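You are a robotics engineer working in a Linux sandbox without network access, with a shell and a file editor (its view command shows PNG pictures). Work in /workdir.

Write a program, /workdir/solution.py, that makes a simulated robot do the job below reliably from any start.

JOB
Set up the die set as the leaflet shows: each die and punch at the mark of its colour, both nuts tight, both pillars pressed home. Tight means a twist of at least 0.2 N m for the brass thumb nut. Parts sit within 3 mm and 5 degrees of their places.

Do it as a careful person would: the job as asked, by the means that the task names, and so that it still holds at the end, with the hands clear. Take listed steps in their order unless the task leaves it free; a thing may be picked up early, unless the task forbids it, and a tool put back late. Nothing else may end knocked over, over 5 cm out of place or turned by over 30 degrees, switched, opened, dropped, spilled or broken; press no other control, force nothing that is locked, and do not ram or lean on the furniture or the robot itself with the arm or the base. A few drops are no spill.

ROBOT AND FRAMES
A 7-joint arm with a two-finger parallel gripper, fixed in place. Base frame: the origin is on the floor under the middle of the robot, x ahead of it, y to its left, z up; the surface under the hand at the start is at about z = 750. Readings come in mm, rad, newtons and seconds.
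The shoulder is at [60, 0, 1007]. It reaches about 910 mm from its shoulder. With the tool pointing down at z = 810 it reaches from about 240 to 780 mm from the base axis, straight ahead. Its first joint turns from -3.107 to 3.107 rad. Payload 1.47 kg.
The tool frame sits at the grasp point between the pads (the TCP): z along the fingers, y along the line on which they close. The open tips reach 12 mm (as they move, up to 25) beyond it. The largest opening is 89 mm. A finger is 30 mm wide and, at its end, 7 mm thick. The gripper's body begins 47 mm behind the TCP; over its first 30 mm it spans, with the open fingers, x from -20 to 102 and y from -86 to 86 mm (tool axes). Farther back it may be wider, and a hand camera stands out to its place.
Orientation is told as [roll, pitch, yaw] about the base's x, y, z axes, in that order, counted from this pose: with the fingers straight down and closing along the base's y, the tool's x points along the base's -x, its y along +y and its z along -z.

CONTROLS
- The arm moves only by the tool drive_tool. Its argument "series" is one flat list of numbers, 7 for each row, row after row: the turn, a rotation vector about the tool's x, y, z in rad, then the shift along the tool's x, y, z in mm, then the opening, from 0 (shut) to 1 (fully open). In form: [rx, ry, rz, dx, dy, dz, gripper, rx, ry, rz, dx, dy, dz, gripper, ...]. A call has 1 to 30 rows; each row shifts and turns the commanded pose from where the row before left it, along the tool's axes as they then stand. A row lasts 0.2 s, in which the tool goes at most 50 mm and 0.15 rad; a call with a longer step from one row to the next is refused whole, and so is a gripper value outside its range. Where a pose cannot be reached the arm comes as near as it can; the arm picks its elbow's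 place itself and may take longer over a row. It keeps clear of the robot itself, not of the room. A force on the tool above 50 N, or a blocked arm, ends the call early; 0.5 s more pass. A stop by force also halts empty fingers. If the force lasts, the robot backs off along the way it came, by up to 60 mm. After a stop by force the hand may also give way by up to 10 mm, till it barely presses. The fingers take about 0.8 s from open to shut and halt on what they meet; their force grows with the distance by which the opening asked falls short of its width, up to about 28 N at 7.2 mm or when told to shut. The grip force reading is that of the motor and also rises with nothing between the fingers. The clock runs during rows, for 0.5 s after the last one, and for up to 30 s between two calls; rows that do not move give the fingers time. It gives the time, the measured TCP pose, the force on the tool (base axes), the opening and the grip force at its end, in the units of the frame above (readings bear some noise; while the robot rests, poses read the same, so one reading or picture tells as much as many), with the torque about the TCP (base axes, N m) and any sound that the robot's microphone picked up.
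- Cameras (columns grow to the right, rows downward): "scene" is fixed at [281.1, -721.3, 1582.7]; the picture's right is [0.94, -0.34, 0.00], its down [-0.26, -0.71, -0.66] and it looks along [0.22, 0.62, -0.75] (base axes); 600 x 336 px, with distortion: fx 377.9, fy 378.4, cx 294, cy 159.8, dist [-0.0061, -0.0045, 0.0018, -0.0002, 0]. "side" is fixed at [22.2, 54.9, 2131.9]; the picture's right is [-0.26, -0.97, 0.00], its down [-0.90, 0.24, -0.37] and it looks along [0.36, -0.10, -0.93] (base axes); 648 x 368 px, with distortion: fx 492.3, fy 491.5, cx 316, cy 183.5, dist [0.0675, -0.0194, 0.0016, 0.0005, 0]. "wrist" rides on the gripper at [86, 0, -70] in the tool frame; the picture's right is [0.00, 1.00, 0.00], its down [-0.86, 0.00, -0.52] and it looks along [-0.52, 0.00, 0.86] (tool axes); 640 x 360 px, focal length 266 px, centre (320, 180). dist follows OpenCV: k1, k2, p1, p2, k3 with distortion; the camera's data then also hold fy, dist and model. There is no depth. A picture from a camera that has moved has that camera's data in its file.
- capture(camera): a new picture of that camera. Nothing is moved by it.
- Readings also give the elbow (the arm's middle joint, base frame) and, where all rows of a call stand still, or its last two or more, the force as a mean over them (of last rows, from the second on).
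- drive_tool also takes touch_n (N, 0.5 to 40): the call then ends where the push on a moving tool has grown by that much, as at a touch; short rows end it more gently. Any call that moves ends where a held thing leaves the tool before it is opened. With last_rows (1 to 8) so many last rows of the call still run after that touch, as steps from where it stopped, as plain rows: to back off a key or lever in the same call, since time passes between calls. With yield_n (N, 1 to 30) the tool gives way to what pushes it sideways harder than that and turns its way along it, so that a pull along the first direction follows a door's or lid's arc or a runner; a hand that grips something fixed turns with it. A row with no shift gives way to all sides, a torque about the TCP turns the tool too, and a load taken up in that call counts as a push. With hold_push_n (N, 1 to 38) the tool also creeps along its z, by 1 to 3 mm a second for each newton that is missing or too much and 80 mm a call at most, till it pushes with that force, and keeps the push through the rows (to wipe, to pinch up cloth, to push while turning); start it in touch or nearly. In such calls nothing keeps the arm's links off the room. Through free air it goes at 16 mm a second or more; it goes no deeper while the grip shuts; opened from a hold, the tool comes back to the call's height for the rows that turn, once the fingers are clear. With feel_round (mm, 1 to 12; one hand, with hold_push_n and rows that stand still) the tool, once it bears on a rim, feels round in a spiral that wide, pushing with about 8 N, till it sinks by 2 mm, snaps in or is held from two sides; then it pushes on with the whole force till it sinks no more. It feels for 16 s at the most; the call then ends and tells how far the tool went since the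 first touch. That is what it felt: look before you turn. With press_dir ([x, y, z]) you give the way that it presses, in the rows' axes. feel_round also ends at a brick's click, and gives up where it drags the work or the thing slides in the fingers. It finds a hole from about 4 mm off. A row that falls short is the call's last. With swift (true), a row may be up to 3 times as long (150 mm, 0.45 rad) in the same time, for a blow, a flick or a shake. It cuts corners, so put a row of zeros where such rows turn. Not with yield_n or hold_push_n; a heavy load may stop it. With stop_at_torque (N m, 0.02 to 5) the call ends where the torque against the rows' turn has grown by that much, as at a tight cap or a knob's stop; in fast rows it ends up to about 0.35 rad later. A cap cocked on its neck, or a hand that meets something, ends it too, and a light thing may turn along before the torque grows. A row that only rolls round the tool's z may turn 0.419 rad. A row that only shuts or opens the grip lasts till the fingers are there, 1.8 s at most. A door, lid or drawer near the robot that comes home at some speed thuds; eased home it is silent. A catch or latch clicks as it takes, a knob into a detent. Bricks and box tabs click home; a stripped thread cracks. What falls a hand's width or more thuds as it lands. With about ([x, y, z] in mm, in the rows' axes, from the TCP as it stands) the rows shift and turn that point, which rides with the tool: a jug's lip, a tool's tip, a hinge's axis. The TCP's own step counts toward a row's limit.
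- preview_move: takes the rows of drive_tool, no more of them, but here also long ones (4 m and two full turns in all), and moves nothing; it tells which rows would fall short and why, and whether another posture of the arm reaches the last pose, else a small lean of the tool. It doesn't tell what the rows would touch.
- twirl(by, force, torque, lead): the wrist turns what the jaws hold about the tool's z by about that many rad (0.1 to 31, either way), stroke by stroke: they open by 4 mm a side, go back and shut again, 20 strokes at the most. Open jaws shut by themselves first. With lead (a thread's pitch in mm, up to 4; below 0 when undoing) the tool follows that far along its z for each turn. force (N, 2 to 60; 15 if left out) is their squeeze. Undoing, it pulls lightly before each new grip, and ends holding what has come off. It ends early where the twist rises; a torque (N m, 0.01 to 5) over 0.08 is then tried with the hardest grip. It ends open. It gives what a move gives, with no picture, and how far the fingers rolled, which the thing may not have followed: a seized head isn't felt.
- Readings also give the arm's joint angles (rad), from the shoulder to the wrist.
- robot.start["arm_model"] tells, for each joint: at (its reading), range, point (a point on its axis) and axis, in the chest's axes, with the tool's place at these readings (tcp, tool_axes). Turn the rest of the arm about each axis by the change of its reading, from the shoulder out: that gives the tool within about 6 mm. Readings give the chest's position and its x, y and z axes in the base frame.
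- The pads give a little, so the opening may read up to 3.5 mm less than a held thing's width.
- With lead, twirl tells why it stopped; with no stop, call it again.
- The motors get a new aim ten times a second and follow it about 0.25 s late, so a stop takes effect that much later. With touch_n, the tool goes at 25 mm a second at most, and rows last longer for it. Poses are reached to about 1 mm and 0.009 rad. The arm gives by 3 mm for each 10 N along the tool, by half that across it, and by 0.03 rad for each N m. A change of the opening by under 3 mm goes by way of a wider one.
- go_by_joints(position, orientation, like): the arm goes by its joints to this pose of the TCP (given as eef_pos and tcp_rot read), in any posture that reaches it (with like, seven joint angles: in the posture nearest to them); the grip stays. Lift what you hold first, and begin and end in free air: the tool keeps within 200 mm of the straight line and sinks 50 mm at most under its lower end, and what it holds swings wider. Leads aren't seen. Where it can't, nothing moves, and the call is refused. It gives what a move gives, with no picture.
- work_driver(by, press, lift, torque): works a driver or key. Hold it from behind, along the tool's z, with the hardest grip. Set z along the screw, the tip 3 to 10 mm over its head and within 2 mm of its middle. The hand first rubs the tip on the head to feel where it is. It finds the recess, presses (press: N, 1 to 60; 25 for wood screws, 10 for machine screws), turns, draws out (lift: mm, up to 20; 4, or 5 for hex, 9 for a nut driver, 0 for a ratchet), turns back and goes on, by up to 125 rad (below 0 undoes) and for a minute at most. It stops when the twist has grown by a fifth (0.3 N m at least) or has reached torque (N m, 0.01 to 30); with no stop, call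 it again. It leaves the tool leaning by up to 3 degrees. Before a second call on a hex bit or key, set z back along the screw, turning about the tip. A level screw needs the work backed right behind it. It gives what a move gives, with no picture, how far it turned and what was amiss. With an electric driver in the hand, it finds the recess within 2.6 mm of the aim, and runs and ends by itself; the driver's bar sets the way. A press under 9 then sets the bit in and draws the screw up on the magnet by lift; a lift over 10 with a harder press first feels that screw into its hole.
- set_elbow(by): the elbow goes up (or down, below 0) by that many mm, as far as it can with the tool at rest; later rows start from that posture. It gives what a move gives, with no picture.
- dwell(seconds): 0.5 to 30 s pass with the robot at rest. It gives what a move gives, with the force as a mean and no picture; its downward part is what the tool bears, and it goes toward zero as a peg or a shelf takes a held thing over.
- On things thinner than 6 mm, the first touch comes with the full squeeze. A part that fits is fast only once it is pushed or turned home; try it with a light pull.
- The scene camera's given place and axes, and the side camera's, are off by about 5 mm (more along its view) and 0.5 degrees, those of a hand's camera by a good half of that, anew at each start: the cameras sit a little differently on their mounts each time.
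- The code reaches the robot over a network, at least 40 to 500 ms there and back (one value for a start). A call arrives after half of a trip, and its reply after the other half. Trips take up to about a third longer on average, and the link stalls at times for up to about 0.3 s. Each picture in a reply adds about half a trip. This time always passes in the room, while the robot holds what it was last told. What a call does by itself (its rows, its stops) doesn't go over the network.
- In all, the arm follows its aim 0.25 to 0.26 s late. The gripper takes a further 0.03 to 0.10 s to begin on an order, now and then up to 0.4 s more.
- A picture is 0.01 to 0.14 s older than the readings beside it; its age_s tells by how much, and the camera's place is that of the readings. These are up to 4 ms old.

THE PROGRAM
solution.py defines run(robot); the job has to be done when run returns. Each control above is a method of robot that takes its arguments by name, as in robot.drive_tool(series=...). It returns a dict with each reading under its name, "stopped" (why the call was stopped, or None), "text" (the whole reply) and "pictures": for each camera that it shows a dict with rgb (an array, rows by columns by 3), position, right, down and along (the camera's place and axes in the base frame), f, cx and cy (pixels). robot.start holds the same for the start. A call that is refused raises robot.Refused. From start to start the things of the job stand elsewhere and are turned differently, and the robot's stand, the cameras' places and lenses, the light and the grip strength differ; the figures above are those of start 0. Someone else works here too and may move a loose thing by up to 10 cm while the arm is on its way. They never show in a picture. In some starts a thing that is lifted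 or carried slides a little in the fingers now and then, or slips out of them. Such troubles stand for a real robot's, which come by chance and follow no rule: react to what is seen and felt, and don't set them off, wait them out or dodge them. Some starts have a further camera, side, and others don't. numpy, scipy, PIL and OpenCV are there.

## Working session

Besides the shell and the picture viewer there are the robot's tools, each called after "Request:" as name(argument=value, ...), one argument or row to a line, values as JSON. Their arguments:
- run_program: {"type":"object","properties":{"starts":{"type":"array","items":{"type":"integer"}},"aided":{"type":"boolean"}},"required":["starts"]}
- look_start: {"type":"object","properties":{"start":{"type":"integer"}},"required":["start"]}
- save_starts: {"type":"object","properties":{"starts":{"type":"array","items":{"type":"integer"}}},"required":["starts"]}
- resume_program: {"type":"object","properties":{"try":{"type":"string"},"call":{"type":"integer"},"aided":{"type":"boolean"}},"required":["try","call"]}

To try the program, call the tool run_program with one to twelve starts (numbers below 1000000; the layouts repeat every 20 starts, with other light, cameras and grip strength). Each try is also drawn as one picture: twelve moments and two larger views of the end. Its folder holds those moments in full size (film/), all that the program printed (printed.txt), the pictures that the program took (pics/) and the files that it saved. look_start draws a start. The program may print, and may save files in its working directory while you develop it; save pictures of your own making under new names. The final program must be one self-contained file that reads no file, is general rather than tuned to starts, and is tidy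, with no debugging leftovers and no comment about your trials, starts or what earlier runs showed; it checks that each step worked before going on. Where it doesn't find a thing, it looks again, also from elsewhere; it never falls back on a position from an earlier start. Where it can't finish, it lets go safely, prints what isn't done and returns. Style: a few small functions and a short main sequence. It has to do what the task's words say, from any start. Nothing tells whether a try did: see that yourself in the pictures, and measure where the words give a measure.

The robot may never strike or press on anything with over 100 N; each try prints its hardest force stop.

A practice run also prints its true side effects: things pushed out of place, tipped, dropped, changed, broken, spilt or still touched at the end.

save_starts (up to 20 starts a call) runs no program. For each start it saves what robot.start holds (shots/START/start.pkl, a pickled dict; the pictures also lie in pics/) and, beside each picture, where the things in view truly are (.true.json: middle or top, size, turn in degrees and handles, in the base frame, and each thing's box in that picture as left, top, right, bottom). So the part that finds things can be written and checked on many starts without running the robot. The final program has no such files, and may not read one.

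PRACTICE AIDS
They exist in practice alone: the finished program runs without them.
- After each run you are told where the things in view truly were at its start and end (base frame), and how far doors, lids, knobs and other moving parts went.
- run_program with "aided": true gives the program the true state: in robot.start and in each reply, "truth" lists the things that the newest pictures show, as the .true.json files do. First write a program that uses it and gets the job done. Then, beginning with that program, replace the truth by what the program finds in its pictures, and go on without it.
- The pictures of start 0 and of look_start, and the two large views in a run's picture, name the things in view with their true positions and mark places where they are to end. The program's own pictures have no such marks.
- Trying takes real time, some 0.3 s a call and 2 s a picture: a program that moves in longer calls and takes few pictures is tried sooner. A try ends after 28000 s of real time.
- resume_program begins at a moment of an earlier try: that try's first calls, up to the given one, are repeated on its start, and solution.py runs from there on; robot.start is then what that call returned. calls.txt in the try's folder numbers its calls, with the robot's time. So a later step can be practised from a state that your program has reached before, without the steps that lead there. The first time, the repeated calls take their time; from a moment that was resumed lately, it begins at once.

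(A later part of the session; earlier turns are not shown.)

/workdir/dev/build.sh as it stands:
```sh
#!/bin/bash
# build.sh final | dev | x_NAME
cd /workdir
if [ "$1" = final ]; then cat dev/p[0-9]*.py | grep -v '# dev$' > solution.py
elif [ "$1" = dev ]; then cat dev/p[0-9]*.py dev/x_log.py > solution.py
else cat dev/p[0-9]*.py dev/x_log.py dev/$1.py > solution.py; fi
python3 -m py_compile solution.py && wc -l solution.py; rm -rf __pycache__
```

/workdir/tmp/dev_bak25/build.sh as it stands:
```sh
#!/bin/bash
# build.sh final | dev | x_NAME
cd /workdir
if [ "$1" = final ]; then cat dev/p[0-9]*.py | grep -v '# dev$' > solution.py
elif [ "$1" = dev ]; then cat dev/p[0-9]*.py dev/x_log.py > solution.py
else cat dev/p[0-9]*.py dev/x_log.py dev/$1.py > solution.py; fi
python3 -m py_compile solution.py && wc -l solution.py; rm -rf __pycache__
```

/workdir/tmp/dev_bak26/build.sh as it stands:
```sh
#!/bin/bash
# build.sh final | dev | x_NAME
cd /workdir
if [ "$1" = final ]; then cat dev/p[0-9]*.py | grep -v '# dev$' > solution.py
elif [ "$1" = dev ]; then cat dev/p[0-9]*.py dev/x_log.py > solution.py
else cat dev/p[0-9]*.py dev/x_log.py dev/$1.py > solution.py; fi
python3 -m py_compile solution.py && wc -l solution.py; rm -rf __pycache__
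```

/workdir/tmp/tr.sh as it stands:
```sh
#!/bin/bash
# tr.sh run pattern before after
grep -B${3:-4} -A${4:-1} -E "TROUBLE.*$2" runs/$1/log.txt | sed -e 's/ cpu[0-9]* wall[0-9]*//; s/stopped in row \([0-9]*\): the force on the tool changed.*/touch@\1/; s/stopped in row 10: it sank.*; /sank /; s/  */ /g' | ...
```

Request:
run_program(
  starts=[106,66,70,71,74,77,65],
  aided=true,
)

```text
start 106: the program ran to its end; ended at 456 s after 254 calls; force stops 0; side effects: none; picture: runs/027_start106/film.png
truly, at the start (base frame, mm): red die middle [531.0, 244.0, 777.0], turned -91.0 degrees; stripper sleeve middle [591.0, 200.0, 774.0], turned 48.0 degrees; red punch middle [667.0, 166.0, 771.0], turned 3.0 degrees; yellow die middle [437.0, 74.0, 762.0], turned -88.0 degrees; stripper sleeve middle [692.0, 374.0, 762.0], turned 61.0 degrees; yellow punch middle [623.0, 380.0, 764.0], turned -114.0 degrees; green die middle [602.0, 303.0, 777.0], turned -85.0 degrees; stripper sleeve middle [507.0, 162.0, 774.0], turned 73.0 degrees; green punch middle [726.0, 148.0, 788.0], turned -142.0 degrees; blue die middle [441.0, 186.0, 763.0], turned -89.0 degrees; stripper sleeve middle [643.0, 307.0, 774.0], turned -180.0 degrees; blue punch middle [657.0, 246.0, 788.0], turned 11.0 degrees; guide plate middle [524.0, -327.0, 778.0], turned -90.0 degrees; spacer ring middle [449.0, -86.0, 759.0], turned 74.0 degrees; spacer ring middle [475.0, -133.0, 771.0], turned 172.0 degrees; striker plate middle [524.0, -45.0, 791.0], turned -90.0 degrees
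truly, at the end (base frame, mm): red die middle [531.0, 244.0, 777.0], turned -91.0 degrees; stripper sleeve middle [591.0, 200.0, 774.0], turned 48.0 degrees; red punch middle [660.0, 171.0, 771.0], turned 5.0 degrees; yellow die middle [437.0, 74.0, 762.0], turned -88.0 degrees; stripper sleeve middle [692.0, 374.0, 762.0], turned 61.0 degrees; yellow punch middle [623.0, 380.0, 764.0], turned -115.0 degrees; green die middle [602.0, 303.0, 777.0], turned -85.0 degrees; stripper sleeve middle [507.0, 162.0, 774.0], turned 73.0 degrees; green punch middle [726.0, 148.0, 788.0], turned -142.0 degrees; blue die middle [441.0, 186.0, 763.0], turned -89.0 degrees; stripper sleeve middle [643.0, 307.0, 774.0], turned -180.0 degrees; blue punch middle [697.0, 155.0, 788.0], turned -2.0 degrees; guide plate middle [524.0, -327.0, 778.0], turned -90.0 degrees; spacer ring middle [449.0, -86.0, 759.0], turned 74.0 degrees; spacer ring middle [475.0, -133.0, 771.0], turned 172.0 degrees; striker plate middle [524.0, -45.0, 791.0], turned -90.0 degrees
OK 13.4 15.2
OK 13.4 15.2
OK 13.4 15.2
ROLLED 4 [-10.6   0.6   0. ]
ROLLED 9 [3.1 1.  0. ]

start 66: the program ran to its end; ended at 495 s after 243 calls; force stops 0; side effects: none; picture: runs/027_start66/film.png
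truly, at the start (base frame, mm): red die middle [531.0, 244.0, 777.0], turned -91.0 degrees; stripper sleeve middle [591.0, 200.0, 774.0], turned 48.0 degrees; red punch middle [667.0, 166.0, 771.0], turned 3.0 degrees; yellow die middle [437.0, 74.0, 762.0], turned -88.0 degrees; stripper sleeve middle [692.0, 374.0, 762.0], turned 61.0 degrees; yellow punch middle [623.0, 380.0, 764.0], turned -114.0 degrees; green die middle [602.0, 303.0, 777.0], turned -85.0 degrees; stripper sleeve middle [507.0, 162.0, 774.0], turned 73.0 degrees; green punch middle [726.0, 148.0, 788.0], turned -142.0 degrees; blue die middle [441.0, 186.0, 763.0], turned -89.0 degrees; stripper sleeve middle [643.0, 307.0, 774.0], turned -180.0 degrees; blue punch middle [657.0, 246.0, 788.0], turned 11.0 degrees; guide plate middle [524.0, -327.0, 778.0], turned -90.0 degrees; spacer ring middle [449.0, -86.0, 759.0], turned 74.0 degrees; spacer ring middle [475.0, -133.0, 771.0], turned 172.0 degrees; striker plate middle [524.0, -45.0, 791.0], turned -90.0 degrees
truly, at the end (base frame, mm): red die middle [531.0, 244.0, 777.0], turned -91.0 degrees; stripper sleeve middle [591.0, 200.0, 774.0], turned 48.0 degrees; red punch middle [652.0, 169.0, 771.0], turned 35.0 degrees; yellow die middle [437.0, 74.0, 762.0], turned -88.0 degrees; stripper sleeve middle [692.0, 374.0, 762.0], turned 61.0 degrees; yellow punch middle [623.0, 380.0, 764.0], turned -115.0 degrees; green die middle [602.0, 303.0, 777.0], turned -85.0 degrees; stripper sleeve middle [507.0, 162.0, 774.0], turned 73.0 degrees; green punch middle [726.0, 148.0, 788.0], turned -142.0 degrees; blue die middle [441.0, 186.0, 763.0], turned -89.0 degrees; stripper sleeve middle [643.0, 307.0, 774.0], turned -180.0 degrees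; blue punch middle [696.0, 155.0, 788.0], turned 5.0 degrees; guide plate middle [524.0, -327.0, 778.0], turned -90.0 degrees; spacer ring middle [449.0, -86.0, 759.0], turned 74.0 degrees; spacer ring middle [475.0, -133.0, 771.0], turned 172.0 degrees; striker plate middle [524.0, -45.0, 791.0], turned -90.0 degrees
OK 13.4 15.2
OK 13.4 15.2
OK 13.4 14.6
ROLLED 4 [-9.5 -0.3  1. ]
ROLLED 9 [-9.9  0.7  0. ]

start 70: the program ran to its end; ended at 554 s after 275 calls; force stops 0; side effects: none; picture: runs/027_start70/film.png
truly, at the start (base frame, mm): red die middle [527.0, 265.0, 777.0], turned -90.0 degrees; stripper sleeve middle [782.0, 245.0, 762.0], turned -46.0 degrees; red punch middle [734.0, 242.0, 771.0], turned -170.0 degrees; yellow die middle [474.0, 184.0, 777.0], turned -36.0 degrees; stripper sleeve middle [438.0, 364.0, 762.0], turned -66.0 degrees; yellow punch middle [655.0, 327.0, 788.0], turned -49.0 degrees; green die middle [435.0, 310.0, 765.0], turned 52.0 degrees; stripper sleeve middle [539.0, 344.0, 774.0], turned -79.0 degrees; green punch middle [652.0, 143.0, 788.0], turned 174.0 degrees; blue die middle [446.0, 260.0, 763.0], turned -92.0 degrees; stripper sleeve middle [607.0, 381.0, 760.0], turned -4.0 degrees; blue punch middle [647.0, 278.0, 788.0], turned -1.0 degrees; guide plate middle [524.0, -327.0, 778.0], turned -90.0 degrees; spacer ring middle [746.0, -288.0, 771.0], turned -12.0 degrees; spacer ring middle [432.0, -335.0, 759.0], turned 88.0 degrees; striker plate middle [425.0, 3.0, 780.0], turned -42.0 degrees
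truly, at the end (base frame, mm): red die middle [527.0, 265.0, 777.0], turned -90.0 degrees; stripper sleeve middle [542.0, 164.0, 774.0], turned -106.0 degrees; red punch middle [794.0, 236.0, 759.0], turned 144.0 degrees; yellow die middle [474.0, 184.0, 777.0], turned -36.0 degrees; stripper sleeve middle [438.0, 364.0, 762.0], turned -66.0 degrees; yellow punch middle [655.0, 327.0, 788.0], turned -49.0 degrees; green die middle [435.0, 310.0, 765.0], turned 52.0 degrees; stripper sleeve middle [539.0, 344.0, 774.0], turned -79.0 degrees; green punch middle [652.0, 143.0, 788.0], turned 174.0 degrees; blue die middle [446.0, 260.0, 763.0], turned -92.0 degrees; stripper sleeve middle [607.0, 381.0, 760.0], turned -4.0 degrees; blue punch middle [647.0, 278.0, 788.0], turned -1.0 degrees; guide plate middle [524.0, -327.0, 778.0], turned -90.0 degrees; spacer ring middle [746.0, -288.0, 771.0], turned -12.0 degrees; spacer ring middle [432.0, -335.0, 759.0], turned 88.0 degrees; striker plate middle [424.0, 3.0, 780.0], turned -42.0 degrees
OK 12 15.9
OK 12 27.8
OK 12 26.9
ROLLED 4 [20.4  2.3  0. ]
ROLLED 9 [ 51.3 -13.4 -12. ]

start 71: the program ran to its end; ended at 403 s after 250 calls; force stops 0; side effects: none; picture: runs/027_start71/film.png
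truly, at the start (base frame, mm): red die middle [648.0, 194.0, 777.0], turned 77.0 degrees; stripper sleeve middle [577.0, 254.0, 774.0], turned -46.0 degrees; red punch middle [728.0, 122.0, 771.0], turned -171.0 degrees; yellow die middle [435.0, 71.0, 762.0], turned 88.0 degrees; stripper sleeve middle [468.0, 14.0, 774.0], turned 55.0 degrees; yellow punch middle [687.0, 328.0, 776.0], turned -61.0 degrees; green die middle [510.0, 258.0, 777.0], turned 116.0 degrees; stripper sleeve middle [469.0, -77.0, 774.0], turned -126.0 degrees; green punch middle [735.0, 50.0, 788.0], turned -88.0 degrees; blue die middle [547.0, 95.0, 777.0], turned 93.0 degrees; stripper sleeve middle [573.0, 324.0, 762.0], turned -146.0 degrees; blue punch middle [697.0, 215.0, 788.0], turned -90.0 degrees; guide plate middle [524.0, -377.0, 778.0], turned -90.0 degrees; spacer ring middle [739.0, -149.0, 771.0], turned -147.0 degrees; spacer ring middle [584.0, -249.0, 771.0], turned -87.0 degrees; striker plate middle [524.0, -95.0, 791.0], turned -90.0 degrees
truly, at the end (base frame, mm): red die middle [648.0, 194.0, 777.0], turned 77.0 degrees; stripper sleeve middle [577.0, 254.0, 774.0], turned -46.0 degrees; red punch middle [749.0, 134.0, 771.0], turned 28.0 degrees; yellow die middle [435.0, 71.0, 762.0], turned 88.0 degrees; stripper sleeve middle [468.0, 14.0, 774.0], turned 55.0 degrees; yellow punch middle [687.0, 328.0, 776.0], turned -61.0 degrees; green die middle [510.0, 258.0, 777.0], turned 116.0 degrees; stripper sleeve middle [469.0, -77.0, 774.0], turned -126.0 degrees; green punch middle [696.0, 104.0, 788.0], turned -83.0 degrees; blue die middle [547.0, 95.0, 777.0], turned 93.0 degrees; stripper sleeve middle [573.0, 324.0, 762.0], turned -146.0 degrees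; blue punch middle [697.0, 215.0, 788.0], turned -90.0 degrees; guide plate middle [524.0, -377.0, 778.0], turned -90.0 degrees; spacer ring middle [739.0, -149.0, 771.0], turned -147.0 degrees; spacer ring middle [584.0, -249.0, 771.0], turned -87.0 degrees; striker plate middle [524.0, -95.0, 791.0], turned -90.0 degrees
OK 13.4 15.3
OK 13.4 15.2
OK 13.4 14.6
ROLLED 4 [8.9 3.1 0. ]
ROLLED 9 [13.1  5.2  0. ]

start 74: the program ran to its end; ended at 434 s after 243 calls; force stops 0; side effects: none; picture: runs/027_start74/film.png
truly, at the start (base frame, mm): red die middle [515.0, 325.0, 777.0], turned -105.0 degrees; stripper sleeve middle [426.0, 125.0, 762.0], turned -107.0 degrees; red punch middle [737.0, 250.0, 771.0], turned -169.0 degrees; yellow die middle [433.0, 205.0, 763.0], turned 90.0 degrees; stripper sleeve middle [752.0, 371.0, 774.0], turned -43.0 degrees; yellow punch middle [590.0, 416.0, 776.0], turned 31.0 degrees; green die middle [523.0, 390.0, 777.0], turned -65.0 degrees; stripper sleeve middle [450.0, 301.0, 760.0], turned -90.0 degrees; green punch middle [738.0, 191.0, 788.0], turned 21.0 degrees; blue die middle [553.0, 271.0, 777.0], turned -138.0 degrees; stripper sleeve middle [427.0, 286.0, 762.0], turned -174.0 degrees; blue punch middle [669.0, 309.0, 788.0], turned -63.0 degrees; guide plate middle [524.0, -277.0, 778.0], turned -90.0 degrees; spacer ring middle [441.0, -115.0, 759.0], turned -93.0 degrees; spacer ring middle [654.0, -267.0, 771.0], turned 81.0 degrees; striker plate middle [444.0, -11.0, 781.0], turned -12.0 degrees
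truly, at the end (base frame, mm): red die middle [515.0, 325.0, 777.0], turned -105.0 degrees; stripper sleeve middle [426.0, 125.0, 762.0], turned -107.0 degrees; red punch middle [810.0, 215.0, 759.0], turned -79.0 degrees; yellow die middle [433.0, 205.0, 763.0], turned 90.0 degrees; stripper sleeve middle [752.0, 371.0, 774.0], turned -43.0 degrees; yellow punch middle [590.0, 416.0, 776.0], turned 31.0 degrees; green die middle [523.0, 390.0, 777.0], turned -65.0 degrees; stripper sleeve middle [450.0, 301.0, 760.0], turned -90.0 degrees; green punch middle [697.0, 204.0, 788.0], turned 25.0 degrees; blue die middle [553.0, 271.0, 777.0], turned -138.0 degrees; stripper sleeve middle [427.0, 286.0, 762.0], turned -174.0 degrees; blue punch middle [669.0, 309.0, 788.0], turned -63.0 degrees; guide plate middle [524.0, -277.0, 778.0], turned -90.0 degrees; spacer ring middle [441.0, -115.0, 759.0], turned -93.0 degrees; spacer ring middle [654.0, -267.0, 771.0], turned 81.0 degrees; striker plate middle [444.0, -11.0, 781.0], turned -12.0 degrees
TROUBLE the fingers met something
OK 12 27.8
OK 12 27.9
ROLLED 4 [ 91.9 -51.1 -12. ]
TROUBLE there is no room to grip it

start 77: the program ran to its end; ended at 472 s after 256 calls; force stops 0; side effects: none; picture: runs/027_start77/film.png
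truly, at the start (base frame, mm): red die middle [570.0, 367.0, 777.0], turned -179.0 degrees; stripper sleeve middle [440.0, 205.0, 762.0], turned -175.0 degrees; red punch middle [735.0, 323.0, 771.0], turned 17.0 degrees; yellow die middle [558.0, 243.0, 777.0], turned 110.0 degrees; stripper sleeve middle [483.0, 265.0, 774.0], turned 24.0 degrees; yellow punch middle [744.0, 488.0, 776.0], turned -165.0 degrees; green die middle [498.0, 449.0, 777.0], turned 100.0 degrees; stripper sleeve middle [611.0, 447.0, 774.0], turned -49.0 degrees; green punch middle [725.0, 233.0, 788.0], turned 110.0 degrees; blue die middle [527.0, 310.0, 777.0], turned -90.0 degrees; stripper sleeve middle [440.0, 411.0, 762.0], turned 56.0 degrees; blue punch middle [770.0, 386.0, 776.0], turned -128.0 degrees; guide plate middle [524.0, -227.0, 778.0], turned -90.0 degrees; spacer ring middle [772.0, -160.0, 759.0], turned 90.0 degrees; spacer ring middle [444.0, -165.0, 759.0], turned -135.0 degrees; striker plate middle [444.0, 59.0, 781.0], turned -5.0 degrees
truly, at the end (base frame, mm): red die middle [570.0, 367.0, 777.0], turned -179.0 degrees; stripper sleeve middle [440.0, 205.0, 762.0], turned -175.0 degrees; red punch middle [785.0, 361.0, 759.0], turned 52.0 degrees; yellow die middle [558.0, 243.0, 777.0], turned 110.0 degrees; stripper sleeve middle [483.0, 265.0, 774.0], turned 24.0 degrees; yellow punch middle [744.0, 488.0, 776.0], turned -165.0 degrees; green die middle [498.0, 449.0, 777.0], turned 100.0 degrees; stripper sleeve middle [611.0, 447.0, 774.0], turned -49.0 degrees; green punch middle [725.0, 233.0, 788.0], turned 110.0 degrees; blue die middle [527.0, 310.0, 777.0], turned -90.0 degrees; stripper sleeve middle [440.0, 411.0, 762.0], turned 56.0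 degrees; blue punch middle [770.0, 386.0, 776.0], turned -128.0 degrees; guide plate middle [524.0, -227.0, 778.0], turned -90.0 degrees; spacer ring middle [772.0, -160.0, 759.0], turned 90.0 degrees; spacer ring middle [444.0, -165.0, 759.0], turned -135.0 degrees; striker plate middle [444.0, 59.0, 781.0], turned -5.0 degrees
OK 23.4 10.4
OK 13.4 14.6
OK 13.4 14.6
ROLLED 4 [13.4  4.6  0. ]
ROLLED 9 [ 47.   36.8 -12. ]

start 65: the program ran to its end; ended at 487 s after 247 calls; force stops 0; side effects: none; picture: runs/027_start65/film.png
truly, at the start (base frame, mm): red die middle [567.0, 248.0, 777.0], turned -16.0 degrees; stripper sleeve middle [738.0, 252.0, 774.0], turned -138.0 degrees; red punch middle [645.0, 166.0, 771.0], turned 62.0 degrees; yellow die middle [499.0, 127.0, 777.0], turned 105.0 degrees; stripper sleeve middle [581.0, 41.0, 774.0], turned 98.0 degrees; yellow punch middle [587.0, 299.0, 788.0], turned 102.0 degrees; green die middle [544.0, 388.0, 765.0], turned 166.0 degrees; stripper sleeve middle [769.0, 299.0, 762.0], turned 5.0 degrees; green punch middle [730.0, 134.0, 788.0], turned 17.0 degrees; blue die middle [431.0, 225.0, 762.0], turned 90.0 degrees; stripper sleeve middle [725.0, 367.0, 762.0], turned -100.0 degrees; blue punch middle [658.0, 278.0, 788.0], turned 45.0 degrees; guide plate middle [524.0, -327.0, 778.0], turned -90.0 degrees; spacer ring middle [731.0, -242.0, 771.0], turned -177.0 degrees; spacer ring middle [445.0, -341.0, 759.0], turned 84.0 degrees; striker plate middle [524.0, -45.0, 791.0], turned -90.0 degrees
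truly, at the end (base frame, mm): red die middle [567.0, 248.0, 777.0], turned -16.0 degrees; stripper sleeve middle [738.0, 252.0, 774.0], turned -138.0 degrees; red punch middle [649.0, 173.0, 771.0], turned 39.0 degrees; yellow die middle [499.0, 127.0, 777.0], turned 105.0 degrees; stripper sleeve middle [581.0, 41.0, 774.0], turned 98.0 degrees; yellow punch middle [587.0, 299.0, 788.0], turned 102.0 degrees; green die middle [544.0, 388.0, 765.0], turned 166.0 degrees; stripper sleeve middle [769.0, 299.0, 762.0], turned 5.0 degrees; green punch middle [730.0, 134.0, 788.0], turned 17.0 degrees; blue die middle [431.0, 225.0, 762.0], turned 90.0 degrees; stripper sleeve middle [725.0, 367.0, 762.0], turned -100.0 degrees; blue punch middle [658.0, 278.0, 788.0], turned 45.0 degrees; guide plate middle [524.0, -327.0, 778.0], turned -90.0 degrees; spacer ring middle [731.0, -242.0, 771.0], turned -177.0 degrees; spacer ring middle [445.0, -341.0, 759.0], turned 84.0 degrees; striker plate middle [524.0, -45.0, 791.0], turned -90.0 degrees
OK 23.4 10.5
OK 13.4 17.5
OK 13.4 17.1
ROLLED 4 [ 8.7 25.4  0. ]
ROLLED 9 [ -1.7 -11.8   0. ]
```

```bash
cd /workdir; tmp/tr.sh 027_start74 met 4 8; dev/build.sh dev; OMP_NUM_THREADS=1 timeout 500 python3 -u dev/mock.py
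```

```text
 round red punch 0.88
[182s p28] red punch inspect [ 79. 220. 16.6] tilt 79 true[ 0.1 -0.3 -0.9] 79
 plan 16.0 w 12 pitch 70.0 lean 13.0 9.0 to [-120. 215.7 16.6] 0.2
 at take 195.3 [0.2 0. 5.1] F [ 0.9 0.2 -0.3] gap 18.6 touch@10
TROUBLE the fingers met something
 round red punch 0.89
[213s p31] red punch inspect [ 80.2 219.7 16.6] tilt 79 true[-0.1 -0.1 -0.9] 79
 plan 27.8 w 12 pitch 70.0 lean 13.0 9.0 to [-120. 215.7 16.6] 0.2
 at take 224.8 [-0.4 0.2 -0.3] F [-0.8 -0.8 -0.4] gap 18.8 
 gap 12.2 [0.35, 0.02, -0.13]
 in hand gap 12.2 tilt 79 true[ 0.1 -0.2 -1.4] 80
 down 243.8 [-0.1 -0.1 0.8] F [ 0.6 -0.5 0.6] gap 12.2 touch@8
 in hand gap 12.2 tilt 79 true[ 0.3 0.6 -1.3] 79
1400 solution.py
yellow die: the grip missed
yellow die: the grip missed
The die set is put together.
calls 608 pictures 104 144 s
```

Request:
run_program(
  starts=[110,111,112,113,114,115,116,117,118,119,126],
)

```text
start 110: the program ran to its end; ended at 2268 s after 991 calls; force stops 0; side effects: none; picture: runs/028_start110/film.png
truly, at the start (base frame, mm): red die middle [527.0, 265.0, 777.0], turned -90.0 degrees; stripper sleeve middle [782.0, 245.0, 762.0], turned -46.0 degrees; red punch middle [734.0, 242.0, 771.0], turned -170.0 degrees; yellow die middle [474.0, 184.0, 777.0], turned -36.0 degrees; stripper sleeve middle [438.0, 364.0, 762.0], turned -66.0 degrees; yellow punch middle [655.0, 327.0, 788.0], turned -49.0 degrees; green die middle [435.0, 310.0, 765.0], turned 52.0 degrees; stripper sleeve middle [539.0, 344.0, 774.0], turned -79.0 degrees; green punch middle [652.0, 143.0, 788.0], turned 174.0 degrees; blue die middle [446.0, 260.0, 763.0], turned -92.0 degrees; stripper sleeve middle [607.0, 381.0, 760.0], turned -4.0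 degrees; blue punch middle [647.0, 278.0, 788.0], turned -1.0 degrees; guide plate middle [524.0, -327.0, 778.0], turned -90.0 degrees; spacer ring middle [746.0, -288.0, 771.0], turned -12.0 degrees; spacer ring middle [432.0, -335.0, 759.0], turned 88.0 degrees; striker plate middle [425.0, 3.0, 780.0], turned -42.0 degrees
truly, at the end (base frame, mm): red die middle [662.0, 9.0, 783.0], turned -147.0 degrees; stripper sleeve middle [662.0, -64.0, 828.0], turned -156.0 degrees; red punch middle [662.0, 9.0, 827.0], turned -179.0 degrees; yellow die middle [662.0, -27.0, 783.0], turned -112.0 degrees; stripper sleeve middle [662.0, 9.0, 828.0], turned 24.0 degrees; yellow punch middle [662.0, -27.0, 827.0], turned -132.0 degrees; green die middle [662.0, -63.0, 783.0], turned -27.0 degrees; stripper sleeve middle [661.0, -27.0, 828.0], turned -10.0 degrees; green punch middle [661.0, -64.0, 827.0], turned 122.0 degrees; blue die middle [662.0, -99.0, 783.0], turned 4.0 degrees; stripper sleeve middle [661.0, -100.0, 828.0], turned 113.0 degrees; blue punch middle [662.0, -100.0, 827.0], turned -77.0 degrees; guide plate middle [662.0, -45.0, 812.0], turned -90.0 degrees; spacer ring middle [662.0, -133.0, 795.0], turned 146.0 degrees; spacer ring middle [662.0, 43.0, 795.0], turned -1.0 degrees; striker plate middle [662.0, -44.0, 875.0], turned -90.0 degrees
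spacer: stopped in row 9: the held thing left the tool; the commanded pose is now the measured one
pillar: stopped in row 7: the held thing left the tool; the commanded pose is now the measured one
striker plate: stopped in row 16: the held thing left the tool; the commanded pose is now the measured one
The die set is put together.

start 111: the program ran to its end; ended at 1878 s after 857 calls; force stops 0; side effects: none; picture: runs/028_start111/film.png
truly, at the start (base frame, mm): red die middle [648.0, 194.0, 777.0], turned 77.0 degrees; stripper sleeve middle [577.0, 254.0, 774.0], turned -46.0 degrees; red punch middle [728.0, 122.0, 771.0], turned -171.0 degrees; yellow die middle [435.0, 71.0, 762.0], turned 88.0 degrees; stripper sleeve middle [468.0, 14.0, 774.0], turned 55.0 degrees; yellow punch middle [687.0, 328.0, 776.0], turned -61.0 degrees; green die middle [510.0, 258.0, 777.0], turned 116.0 degrees; stripper sleeve middle [469.0, -77.0, 774.0], turned -126.0 degrees; green punch middle [735.0, 50.0, 788.0], turned -88.0 degrees; blue die middle [547.0, 95.0, 777.0], turned 93.0 degrees; stripper sleeve middle [573.0, 324.0, 762.0], turned -146.0 degrees; blue punch middle [697.0, 215.0, 788.0], turned -90.0 degrees; guide plate middle [524.0, -377.0, 778.0], turned -90.0 degrees; spacer ring middle [739.0, -149.0, 771.0], turned -147.0 degrees; spacer ring middle [584.0, -249.0, 771.0], turned -87.0 degrees; striker plate middle [524.0, -95.0, 791.0], turned -90.0 degrees
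truly, at the end (base frame, mm): red die middle [662.0, -41.0, 783.0], turned -7.0 degrees; stripper sleeve middle [662.0, -149.0, 828.0], turned -139.0 degrees; red punch middle [662.0, -41.0, 827.0], turned -45.0 degrees; yellow die middle [663.0, -77.0, 783.0], turned -53.0 degrees; stripper sleeve middle [662.0, -113.0, 828.0], turned -12.0 degrees; yellow punch middle [662.0, -77.0, 827.0], turned -141.0 degrees; green die middle [662.0, -114.0, 783.0], turned 41.0 degrees; stripper sleeve middle [663.0, -41.0, 828.0], turned 141.0 degrees; green punch middle [663.0, -113.0, 827.0], turned -170.0 degrees; blue die middle [663.0, -149.0, 783.0], turned 11.0 degrees; stripper sleeve middle [662.0, -77.0, 828.0], turned 69.0 degrees; blue punch middle [662.0, -149.0, 827.0], turned -18.0 degrees; guide plate middle [663.0, -95.0, 812.0], turned -90.0 degrees; spacer ring middle [662.0, -184.0, 795.0], turned 121.0 degrees; spacer ring middle [662.0, -7.0, 795.0], turned 177.0 degrees; striker plate middle [662.0, -95.0, 875.0], turned -90.0 degrees
The die set is put together.

start 112: the program ran to its end; ended at 1939 s after 962 calls; force stops 0; side effects: none; picture: runs/028_start112/film.png
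truly, at the start (base frame, mm): red die middle [527.0, 315.0, 777.0], turned -90.0 degrees; stripper sleeve middle [784.0, 333.0, 760.0], turned -94.0 degrees; red punch middle [660.0, 270.0, 771.0], turned 4.0 degrees; yellow die middle [446.0, 240.0, 765.0], turned -65.0 degrees; stripper sleeve middle [585.0, -38.0, 774.0], turned -1.0 degrees; yellow punch middle [584.0, 371.0, 788.0], turned -105.0 degrees; green die middle [439.0, 335.0, 762.0], turned 89.0 degrees; stripper sleeve middle [663.0, 434.0, 760.0], turned 10.0 degrees; green punch middle [697.0, 205.0, 788.0], turned -90.0 degrees; blue die middle [545.0, 275.0, 777.0], turned 95.0 degrees; stripper sleeve middle [487.0, 207.0, 774.0], turned -5.0 degrees; blue punch middle [697.0, 315.0, 788.0], turned -90.0 degrees; guide plate middle [524.0, -277.0, 778.0], turned -90.0 degrees; spacer ring middle [576.0, -129.0, 771.0], turned -74.0 degrees; spacer ring middle [427.0, -293.0, 759.0], turned -22.0 degrees; striker plate middle [524.0, 5.0, 791.0], turned -90.0 degrees
truly, at the end (base frame, mm): red die middle [662.0, 59.0, 783.0], turned 176.0 degrees; stripper sleeve middle [662.0, -49.0, 828.0], turned 88.0 degrees; red punch middle [662.0, 59.0, 827.0], turned -136.0 degrees; yellow die middle [662.0, 23.0, 783.0], turned -143.0 degrees; stripper sleeve middle [662.0, -13.0, 828.0], turned -83.0 degrees; yellow punch middle [662.0, 23.0, 827.0], turned 177.0 degrees; green die middle [662.0, -13.0, 783.0], turned -97.0 degrees; stripper sleeve middle [661.0, 23.0, 828.0], turned 81.0 degrees; green punch middle [662.0, -13.0, 827.0], turned -173.0 degrees; blue die middle [662.0, -50.0, 783.0], turned 13.0 degrees; stripper sleeve middle [662.0, 59.0, 828.0], turned -93.0 degrees;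 blue punch middle [662.0, -49.0, 827.0], turned 172.0 degrees; guide plate middle [662.0, 5.0, 812.0], turned -90.0 degrees; spacer ring middle [662.0, 93.0, 795.0], turned -157.0 degrees; spacer ring middle [662.0, -83.0, 795.0], turned -134.0 degrees; striker plate middle [662.0, 5.0, 875.0], turned -90.0 degrees
green die: stopped in row 2: the held thing left the tool; the commanded pose is now the measured one
spacer: stopped in row 14: the held thing left the tool; the commanded pose is now the measured one
The die set is put together.

start 113: the program ran to its end; ended at 2074 s after 840 calls; force stops 0; side effects: none; picture: runs/028_start113/film.png
truly, at the start (base frame, mm): red die middle [527.0, 265.0, 777.0], turned -90.0 degrees; stripper sleeve middle [450.0, 106.0, 762.0], turned 16.0 degrees; red punch middle [633.0, 206.0, 771.0], turned 104.0 degrees; yellow die middle [527.0, 155.0, 777.0], turned -90.0 degrees; stripper sleeve middle [441.0, -21.0, 762.0], turned 142.0 degrees; yellow punch middle [556.0, 314.0, 788.0], turned 12.0 degrees; green die middle [486.0, 297.0, 777.0], turned 85.0 degrees; stripper sleeve middle [671.0, 377.0, 762.0], turned 23.0 degrees; green punch middle [697.0, 155.0, 788.0], turned -90.0 degrees; blue die middle [424.0, 247.0, 765.0], turned 156.0 degrees; stripper sleeve middle [486.0, 378.0, 762.0], turned -100.0 degrees; blue punch middle [697.0, 265.0, 788.0], turned -90.0 degrees; guide plate middle [524.0, -327.0, 778.0], turned -90.0 degrees; spacer ring middle [750.0, -299.0, 771.0], turned -137.0 degrees; spacer ring middle [470.0, -302.0, 771.0], turned 167.0 degrees; striker plate middle [524.0, -45.0, 791.0], turned -90.0 degrees
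truly, at the end (base frame, mm): red die middle [662.0, 9.0, 783.0], turned -148.0 degrees; stripper sleeve middle [662.0, -28.0, 828.0], turned 72.0 degrees; red punch middle [662.0, 9.0, 827.0], turned 158.0 degrees; yellow die middle [662.0, -28.0, 783.0], turned -165.0 degrees; stripper sleeve middle [662.0, 9.0, 828.0], turned -136.0 degrees; yellow punch middle [662.0, -28.0, 827.0], turned -69.0 degrees; green die middle [663.0, -63.0, 783.0], turned 9.0 degrees; stripper sleeve middle [662.0, -64.0, 828.0], turned 2.0 degrees; green punch middle [663.0, -63.0, 827.0], turned -170.0 degrees; stripper sleeve middle [662.0, -99.0, 828.0], turned 81.0 degrees; blue punch middle [662.0, -99.0, 827.0], turned 168.0 degrees; guide plate middle [662.0, -46.0, 812.0], turned -90.0 degrees; spacer ring middle [662.0, 43.0, 795.0], turned -128.0 degrees; spacer ring middle [662.0, -134.0, 795.0], turned 66.0 degrees; striker plate middle [663.0, -46.0, 875.0], turned 90.0 degrees; brass thumb nut middle [662.0, 43.0, 823.0], turned -78.0 degrees
The die set is put together.

start 114: the program ran to its end; ended at 2367 s after 1256 calls; force stops 0; side effects: none; picture: runs/028_start114/film.png
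truly, at the start (base frame, mm): red die middle [515.0, 325.0, 777.0], turned -104.0 degrees; stripper sleeve middle [426.0, 125.0, 762.0], turned -107.0 degrees; red punch middle [737.0, 250.0, 771.0], turned -169.0 degrees; yellow die middle [433.0, 205.0, 763.0], turned 90.0 degrees; stripper sleeve middle [752.0, 371.0, 774.0], turned -43.0 degrees; yellow punch middle [590.0, 416.0, 776.0], turned 31.0 degrees; green die middle [523.0, 390.0, 777.0], turned -65.0 degrees; stripper sleeve middle [450.0, 301.0, 760.0], turned -90.0 degrees; green punch middle [738.0, 191.0, 788.0], turned 21.0 degrees; blue die middle [553.0, 271.0, 777.0], turned -138.0 degrees; stripper sleeve middle [427.0, 286.0, 762.0], turned -174.0 degrees; blue punch middle [669.0, 309.0, 788.0], turned -63.0 degrees; guide plate middle [524.0, -277.0, 778.0], turned -90.0 degrees; spacer ring middle [441.0, -114.0, 759.0], turned -93.0 degrees; spacer ring middle [654.0, -267.0, 771.0], turned 81.0 degrees; striker plate middle [444.0, -11.0, 781.0], turned -12.0 degrees
truly, at the end (base frame, mm): red die middle [662.0, 59.0, 783.0], turned 176.0 degrees; stripper sleeve middle [662.0, 22.0, 828.0], turned 178.0 degrees; red punch middle [800.0, 222.0, 759.0], turned -99.0 degrees; yellow die middle [663.0, 23.0, 783.0], turned 56.0 degrees; stripper sleeve middle [662.0, 59.0, 828.0], turned -7.0 degrees; yellow punch middle [662.0, 23.0, 827.0], turned 34.0 degrees; green die middle [663.0, -13.0, 783.0], turned -147.0 degrees; stripper sleeve middle [662.0, -50.0, 828.0], turned 132.0 degrees; green punch middle [662.0, -13.0, 827.0], turned -66.0 degrees; blue die middle [662.0, -49.0, 783.0], turned 138.0 degrees; stripper sleeve middle [662.0, -13.0, 828.0], turned 142.0 degrees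; blue punch middle [662.0, -50.0, 827.0], turned -139.0 degrees; guide plate middle [662.0, 5.0, 812.0], turned -90.0 degrees; spacer ring middle [662.0, 93.0, 795.0], turned -148.0 degrees; spacer ring middle [663.0, -82.0, 795.0], turned -6.0 degrees; striker plate middle [443.0, -11.0, 781.0], turned -12.0 degrees
pillar: it is not fast
pillar: it is not fast
sleeve: stopped in row 19: the held thing left the tool; the commanded pose is now the measured one
red punch: the grip missed
red punch: there is no room to grip it
red punch: there is no room to grip it
red punch: there is no room to grip it
red punch: there is no room to grip it
red punch: there is no room to grip it
red punch: there is no room to grip it
red punch: there is no room to grip it
red punch: there is no room to grip it
Not done: red punch, striker plate

start 115: the program ran to its end; ended at 2270 s after 976 calls; force stops 0; side effects: none; picture: runs/028_start115/film.png
truly, at the start (base frame, mm): red die middle [527.0, 215.0, 777.0], turned -90.0 degrees; stripper sleeve middle [581.0, -89.0, 774.0], turned 76.0 degrees; red punch middle [697.0, 160.0, 788.0], turned -90.0 degrees; yellow die middle [436.0, 81.0, 763.0], turned -89.0 degrees; stripper sleeve middle [475.0, 163.0, 774.0], turned 16.0 degrees; yellow punch middle [728.0, 274.0, 788.0], turned -44.0 degrees; green die middle [435.0, 249.0, 762.0], turned -89.0 degrees; stripper sleeve middle [448.0, 297.0, 760.0], turned 88.0 degrees; green punch middle [674.0, 120.0, 788.0], turned 7.0 degrees; blue die middle [427.0, 163.0, 765.0], turned 159.0 degrees; stripper sleeve middle [544.0, 261.0, 774.0], turned -44.0 degrees; blue punch middle [673.0, 204.0, 788.0], turned -137.0 degrees; guide plate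 middle [524.0, -377.0, 778.0], turned -90.0 degrees; spacer ring middle [683.0, -287.0, 771.0], turned 145.0 degrees; spacer ring middle [455.0, -159.0, 759.0], turned -36.0 degrees; striker plate middle [524.0, -95.0, 791.0], turned -90.0 degrees
truly, at the end (base frame, mm): red die middle [662.0, -42.0, 783.0], turned -172.0 degrees; stripper sleeve middle [662.0, -77.0, 828.0], turned 0.0 degrees; red punch middle [662.0, -42.0, 827.0], turned -151.0 degrees; yellow die middle [662.0, -77.0, 783.0], turned 149.0 degrees; stripper sleeve middle [662.0, -41.0, 828.0], turned -68.0 degrees; yellow punch middle [662.0, -78.0, 827.0], turned -119.0 degrees; green die middle [662.0, -113.0, 783.0], turned -123.0 degrees; stripper sleeve middle [662.0, -150.0, 828.0], turned 67.0 degrees; green punch middle [662.0, -114.0, 827.0], turned -73.0 degrees; blue die middle [662.0, -150.0, 783.0], turned 82.0 degrees; stripper sleeve middle [662.0, -114.0, 828.0], turned -129.0 degrees; blue punch middle [662.0, -150.0, 827.0], turned 141.0 degrees; guide plate middle [662.0, -96.0, 812.0], turned -90.0 degrees; spacer ring middle [662.0, -184.0, 795.0], turned 75.0 degrees; spacer ring middle [663.0, -7.0, 795.0], turned -107.0 degrees; striker plate middle [662.0, -95.0, 875.0], turned 90.0 degrees
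spacer: stopped in row 13: the held thing left the tool; the commanded pose is now the measured one
sleeve: the grip missed
The die set is put together.

start 116: the program ran to its end; ended at 1923 s after 941 calls; force stops 0; side effects: none; picture: runs/028_start116/film.png
truly, at the start (base frame, mm): red die middle [527.0, 265.0, 777.0], turned -90.0 degrees; stripper sleeve middle [476.0, -38.0, 774.0], turned -102.0 degrees; red punch middle [697.0, 210.0, 788.0], turned -90.0 degrees; yellow die middle [430.0, 162.0, 765.0], turned 23.0 degrees; stripper sleeve middle [775.0, 334.0, 762.0], turned 152.0 degrees; yellow punch middle [620.0, 331.0, 788.0], turned 41.0 degrees; green die middle [450.0, 283.0, 765.0], turned -156.0 degrees; stripper sleeve middle [575.0, 134.0, 774.0], turned -88.0 degrees; green punch middle [675.0, 132.0, 788.0], turned -61.0 degrees; blue die middle [552.0, 212.0, 777.0], turned 90.0 degrees; stripper sleeve middle [667.0, 379.0, 760.0], turned 4.0 degrees; blue punch middle [697.0, 265.0, 788.0], turned -90.0 degrees; guide plate middle [524.0, -327.0, 778.0], turned -90.0 degrees; spacer ring middle [772.0, -308.0, 759.0], turned -168.0 degrees; spacer ring middle [659.0, -275.0, 771.0], turned 5.0 degrees; striker plate middle [524.0, -45.0, 791.0], turned -90.0 degrees
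truly, at the end (base frame, mm): red die middle [662.0, 8.0, 783.0], turned -147.0 degrees; stripper sleeve middle [662.0, -28.0, 828.0], turned -176.0 degrees; red punch middle [662.0, 8.0, 827.0], turned -89.0 degrees; yellow die middle [662.0, -28.0, 783.0], turned -58.0 degrees; stripper sleeve middle [662.0, -64.0, 828.0], turned 68.0 degrees; yellow punch middle [662.0, -28.0, 827.0], turned -34.0 degrees; green die middle [663.0, -63.0, 783.0], turned 120.0 degrees; stripper sleeve middle [662.0, -99.0, 828.0], turned -174.0 degrees; green punch middle [662.0, -64.0, 827.0], turned -174.0 degrees; blue die middle [662.0, -100.0, 783.0], turned 10.0 degrees; stripper sleeve middle [662.0, 9.0, 828.0], turned -57.0 degrees; blue punch middle [662.0, -99.0, 827.0], turned 170.0 degrees; guide plate middle [662.0, -45.0, 812.0], turned -90.0 degrees; spacer ring middle [662.0, 42.0, 795.0], turned 58.0 degrees; spacer ring middle [662.0, -134.0, 795.0], turned -67.0 degrees; striker plate middle [662.0, -46.0, 875.0], turned 90.0 degrees
The die set is put together.

start 117: the program ran to its end; ended at 2362 s after 927 calls; force stops 0; side effects: none; picture: runs/028_start117/film.png
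truly, at the start (base frame, mm): red die middle [570.0, 367.0, 777.0], turned -179.0 degrees; stripper sleeve middle [440.0, 205.0, 762.0], turned -175.0 degrees; red punch middle [735.0, 323.0, 771.0], turned 17.0 degrees; yellow die middle [558.0, 243.0, 777.0], turned 110.0 degrees; stripper sleeve middle [483.0, 265.0, 774.0], turned 24.0 degrees; yellow punch middle [744.0, 488.0, 776.0], turned -165.0 degrees; green die middle [498.0, 449.0, 777.0], turned 100.0 degrees; stripper sleeve middle [611.0, 447.0, 774.0], turned -49.0 degrees; green punch middle [725.0, 233.0, 788.0], turned 110.0 degrees; blue die middle [527.0, 310.0, 777.0], turned -90.0 degrees; stripper sleeve middle [440.0, 411.0, 762.0], turned 56.0 degrees; blue punch middle [770.0, 386.0, 776.0], turned -128.0 degrees; guide plate middle [524.0, -227.0, 778.0], turned -90.0 degrees; spacer ring middle [772.0, -160.0, 759.0], turned 90.0 degrees; spacer ring middle [444.0, -165.0, 759.0], turned -135.0 degrees; striker plate middle [444.0, 59.0, 781.0], turned -5.0 degrees
truly, at the end (base frame, mm): red die middle [663.0, 109.0, 783.0], turned 119.0 degrees; stripper sleeve middle [662.0, 37.0, 828.0], turned 113.0 degrees; red punch middle [663.0, 109.0, 827.0], turned 124.0 degrees; yellow die middle [662.0, 73.0, 783.0], turned 30.0 degrees; stripper sleeve middle [662.0, 109.0, 828.0], turned -66.0 degrees; yellow punch middle [662.0, 72.0, 827.0], turned -115.0 degrees; green die middle [662.0, 37.0, 783.0], turned 24.0 degrees; stripper sleeve middle [662.0, 72.0, 828.0], turned 158.0 degrees; green punch middle [662.0, 36.0, 827.0], turned 25.0 degrees; blue die middle [662.0, 1.0, 783.0], turned -170.0 degrees; stripper sleeve middle [662.0, 0.0, 828.0], turned 156.0 degrees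; blue punch middle [662.0, 1.0, 827.0], turned 122.0 degrees; guide plate middle [662.0, 54.0, 812.0], turned -90.0 degrees; spacer ring middle [662.0, -34.0, 795.0], turned -123.0 degrees; striker plate middle [662.0, 54.0, 875.0], turned -90.0 degrees; brass thumb nut middle [662.0, 143.0, 823.0], turned -88.0 degrees
The die set is put together.

start 118: the program ran to its end; ended at 2392 s after 1131 calls; force stops 0; side effects: none; picture: runs/028_start118/film.png
truly, at the start (base frame, mm): red die middle [527.0, 315.0, 777.0], turned -90.0 degrees; stripper sleeve middle [449.0, 409.0, 762.0], turned -69.0 degrees; red punch middle [763.0, 292.0, 765.0], turned -110.0 degrees; yellow die middle [589.0, 210.0, 777.0], turned 22.0 degrees; stripper sleeve middle [746.0, 24.0, 774.0], turned 22.0 degrees; yellow punch middle [656.0, 429.0, 776.0], turned 78.0 degrees; green die middle [432.0, 363.0, 763.0], turned 91.0 degrees; stripper sleeve middle [563.0, 106.0, 774.0], turned -56.0 degrees; green punch middle [697.0, 205.0, 788.0], turned -90.0 degrees; blue die middle [545.0, 270.0, 777.0], turned 112.0 degrees; stripper sleeve middle [751.0, 421.0, 762.0], turned 72.0 degrees; blue punch middle [751.0, 342.0, 788.0], turned -58.0 degrees; guide plate middle [524.0, -277.0, 778.0], turned -90.0 degrees; spacer ring middle [453.0, -145.0, 759.0], turned 90.0 degrees; spacer ring middle [533.0, -114.0, 771.0], turned -119.0 degrees; striker plate middle [456.0, 153.0, 781.0], turned -84.0 degrees
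truly, at the end (base frame, mm): red die middle [663.0, 59.0, 783.0], turned -148.0 degrees; stripper sleeve middle [663.0, -13.0, 828.0], turned 22.0 degrees; red punch middle [662.0, 59.0, 827.0], turned -148.0 degrees; yellow die middle [663.0, 23.0, 783.0], turned -63.0 degrees; stripper sleeve middle [662.0, -49.0, 828.0], turned 158.0 degrees; yellow punch middle [662.0, 23.0, 827.0], turned -21.0 degrees; green die middle [662.0, -13.0, 783.0], turned 166.0 degrees; stripper sleeve middle [662.0, 23.0, 828.0], turned -25.0 degrees; green punch middle [662.0, -13.0, 827.0], turned -173.0 degrees; blue die middle [662.0, -49.0, 783.0], turned 34.0 degrees; stripper sleeve middle [662.0, 59.0, 828.0], turned -52.0 degrees; blue punch middle [662.0, -50.0, 827.0], turned 7.0 degrees; guide plate middle [662.0, 4.0, 812.0], turned -90.0 degrees; spacer ring middle [662.0, -83.0, 795.0], turned -77.0 degrees; spacer ring middle [663.0, 93.0, 795.0], turned 159.0 degrees; striker plate middle [662.0, 5.0, 875.0], turned 90.0 degrees
spacer: there is no room to grip it
spacer: there is no room to grip it
spacer: there is no room to grip it
spacer: there is no room to grip it
spacer: there is no room to grip it
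The die set is put together.

start 119: the program ran to its end; ended at 3511 s after 1901 calls; force stops 0; side effects: none; picture: runs/028_start119/film.png
truly, at the start (base frame, mm): red die middle [500.0, 331.0, 777.0], turned 152.0 degrees; stripper sleeve middle [579.0, 175.0, 774.0], turned 162.0 degrees; red punch middle [647.0, 268.0, 771.0], turned -10.0 degrees; yellow die middle [528.0, 181.0, 777.0], turned -48.0 degrees; stripper sleeve middle [443.0, 301.0, 762.0], turned 12.0 degrees; yellow punch middle [741.0, 367.0, 788.0], turned 11.0 degrees; green die middle [627.0, 428.0, 765.0], turned -45.0 degrees; stripper sleeve middle [568.0, 333.0, 774.0], turned 35.0 degrees; green punch middle [670.0, 212.0, 788.0], turned 99.0 degrees; blue die middle [565.0, 244.0, 777.0], turned -117.0 degrees; stripper sleeve middle [569.0, 388.0, 774.0], turned 141.0 degrees; blue punch middle [720.0, 303.0, 788.0], turned 113.0 degrees; guide plate middle [524.0, -277.0, 778.0], turned -90.0 degrees; spacer ring middle [780.0, -216.0, 759.0], turned -148.0 degrees; spacer ring middle [655.0, -219.0, 771.0], turned -117.0 degrees; striker plate middle [444.0, 2.0, 777.0], turned 91.0 degrees
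truly, at the end (base frame, mm): red die middle [661.0, 58.0, 783.0], turned 92.0 degrees; stripper sleeve middle [661.0, -51.0, 828.0], turned 70.0 degrees; red punch middle [662.0, 58.0, 827.0], turned -179.0 degrees; yellow die middle [661.0, 22.0, 783.0], turned -128.0 degrees; stripper sleeve middle [662.0, 22.0, 828.0], turned 81.0 degrees; yellow punch middle [662.0, 22.0, 827.0], turned 70.0 degrees; green die middle [662.0, -14.0, 783.0], turned -129.0 degrees; stripper sleeve middle [661.0, -14.0, 828.0], turned -40.0 degrees; green punch middle [662.0, -15.0, 827.0], turned 15.0 degrees; blue die middle [662.0, -50.0, 783.0], turned 162.0 degrees; stripper sleeve middle [661.0, 58.0, 828.0], turned 52.0 degrees; blue punch middle [662.0, -51.0, 827.0], turned -167.0 degrees; guide plate middle [662.0, 3.0, 812.0], turned -90.0 degrees; spacer ring middle [662.0, 93.0, 795.0], turned 147.0 degrees; spacer ring middle [661.0, -84.0, 795.0], turned 168.0 degrees; striker plate middle [661.0, -1.0, 875.0], turned 90.0 degrees
striker plate: it met something on the way down
striker plate: stopped in row 5: the held thing left the tool; the commanded pose is now the measured one
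striker plate: there is no room to grip it
striker plate: there is no room to grip it
striker plate: there is no room to grip it
guide plate: there is no room to grip it
guide plate: there is no room to grip it
guide plate: there is no room to grip it
guide plate: there is no room to grip it
guide plate: there is no room to grip it
guide plate: there is no room to grip it
guide plate: it is not to be found
guide plate: it is not to be found
guide plate: stopped in row 4: the held thing left the tool; the commanded pose is now the measured one
Not done: guide plate, sleeve, sleeve, sleeve, sleeve, red punch, yellow punch, green punch, blue punch, striker plate

start 126: the program ran to its end; ended at 2015 s after 958 calls; force stops 0; side effects: none; picture: runs/028_start126/film.png
truly, at the start (base frame, mm): red die middle [531.0, 244.0, 777.0], turned -91.0 degrees; stripper sleeve middle [591.0, 200.0, 774.0], turned 48.0 degrees; red punch middle [667.0, 166.0, 771.0], turned 3.0 degrees; yellow die middle [437.0, 74.0, 762.0], turned -88.0 degrees; stripper sleeve middle [692.0, 374.0, 762.0], turned 61.0 degrees; yellow punch middle [623.0, 380.0, 764.0], turned -114.0 degrees; green die middle [602.0, 303.0, 777.0], turned -85.0 degrees; stripper sleeve middle [507.0, 162.0, 774.0], turned 73.0 degrees; green punch middle [726.0, 148.0, 788.0], turned -142.0 degrees; blue die middle [441.0, 186.0, 763.0], turned -89.0 degrees; stripper sleeve middle [643.0, 307.0, 774.0], turned -180.0 degrees; blue punch middle [657.0, 246.0, 788.0], turned 11.0 degrees; guide plate middle [524.0, -327.0, 778.0], turned -90.0 degrees; spacer ring middle [449.0, -86.0, 759.0], turned 74.0 degrees; spacer ring middle [475.0, -133.0, 771.0], turned 172.0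 degrees; striker plate middle [524.0, -45.0, 791.0], turned -90.0 degrees
truly, at the end (base frame, mm): red die middle [663.0, 9.0, 783.0], turned -169.0 degrees; stripper sleeve middle [662.0, -99.0, 828.0], turned 112.0 degrees; red punch middle [662.0, 9.0, 827.0], turned -43.0 degrees; yellow die middle [662.0, -27.0, 783.0], turned 59.0 degrees; stripper sleeve middle [662.0, -64.0, 828.0], turned -75.0 degrees; yellow punch middle [662.0, -27.0, 827.0], turned -111.0 degrees; green die middle [662.0, -64.0, 783.0], turned -166.0 degrees; stripper sleeve middle [662.0, 8.0, 828.0], turned -15.0 degrees; green punch middle [662.0, -63.0, 827.0], turned 141.0 degrees; blue die middle [662.0, -99.0, 783.0], turned -53.0 degrees; stripper sleeve middle [663.0, -27.0, 828.0], turned 96.0 degrees; blue punch middle [662.0, -99.0, 827.0], turned -67.0 degrees; guide plate middle [662.0, -45.0, 812.0], turned -90.0 degrees; spacer ring middle [663.0, 43.0, 795.0], turned -13.0 degrees; spacer ring middle [662.0, -133.0, 795.0], turned 93.0 degrees; striker plate middle [662.0, -45.0, 875.0], turned 90.0 degrees
nut: the grip missed
The die set is put together.
```

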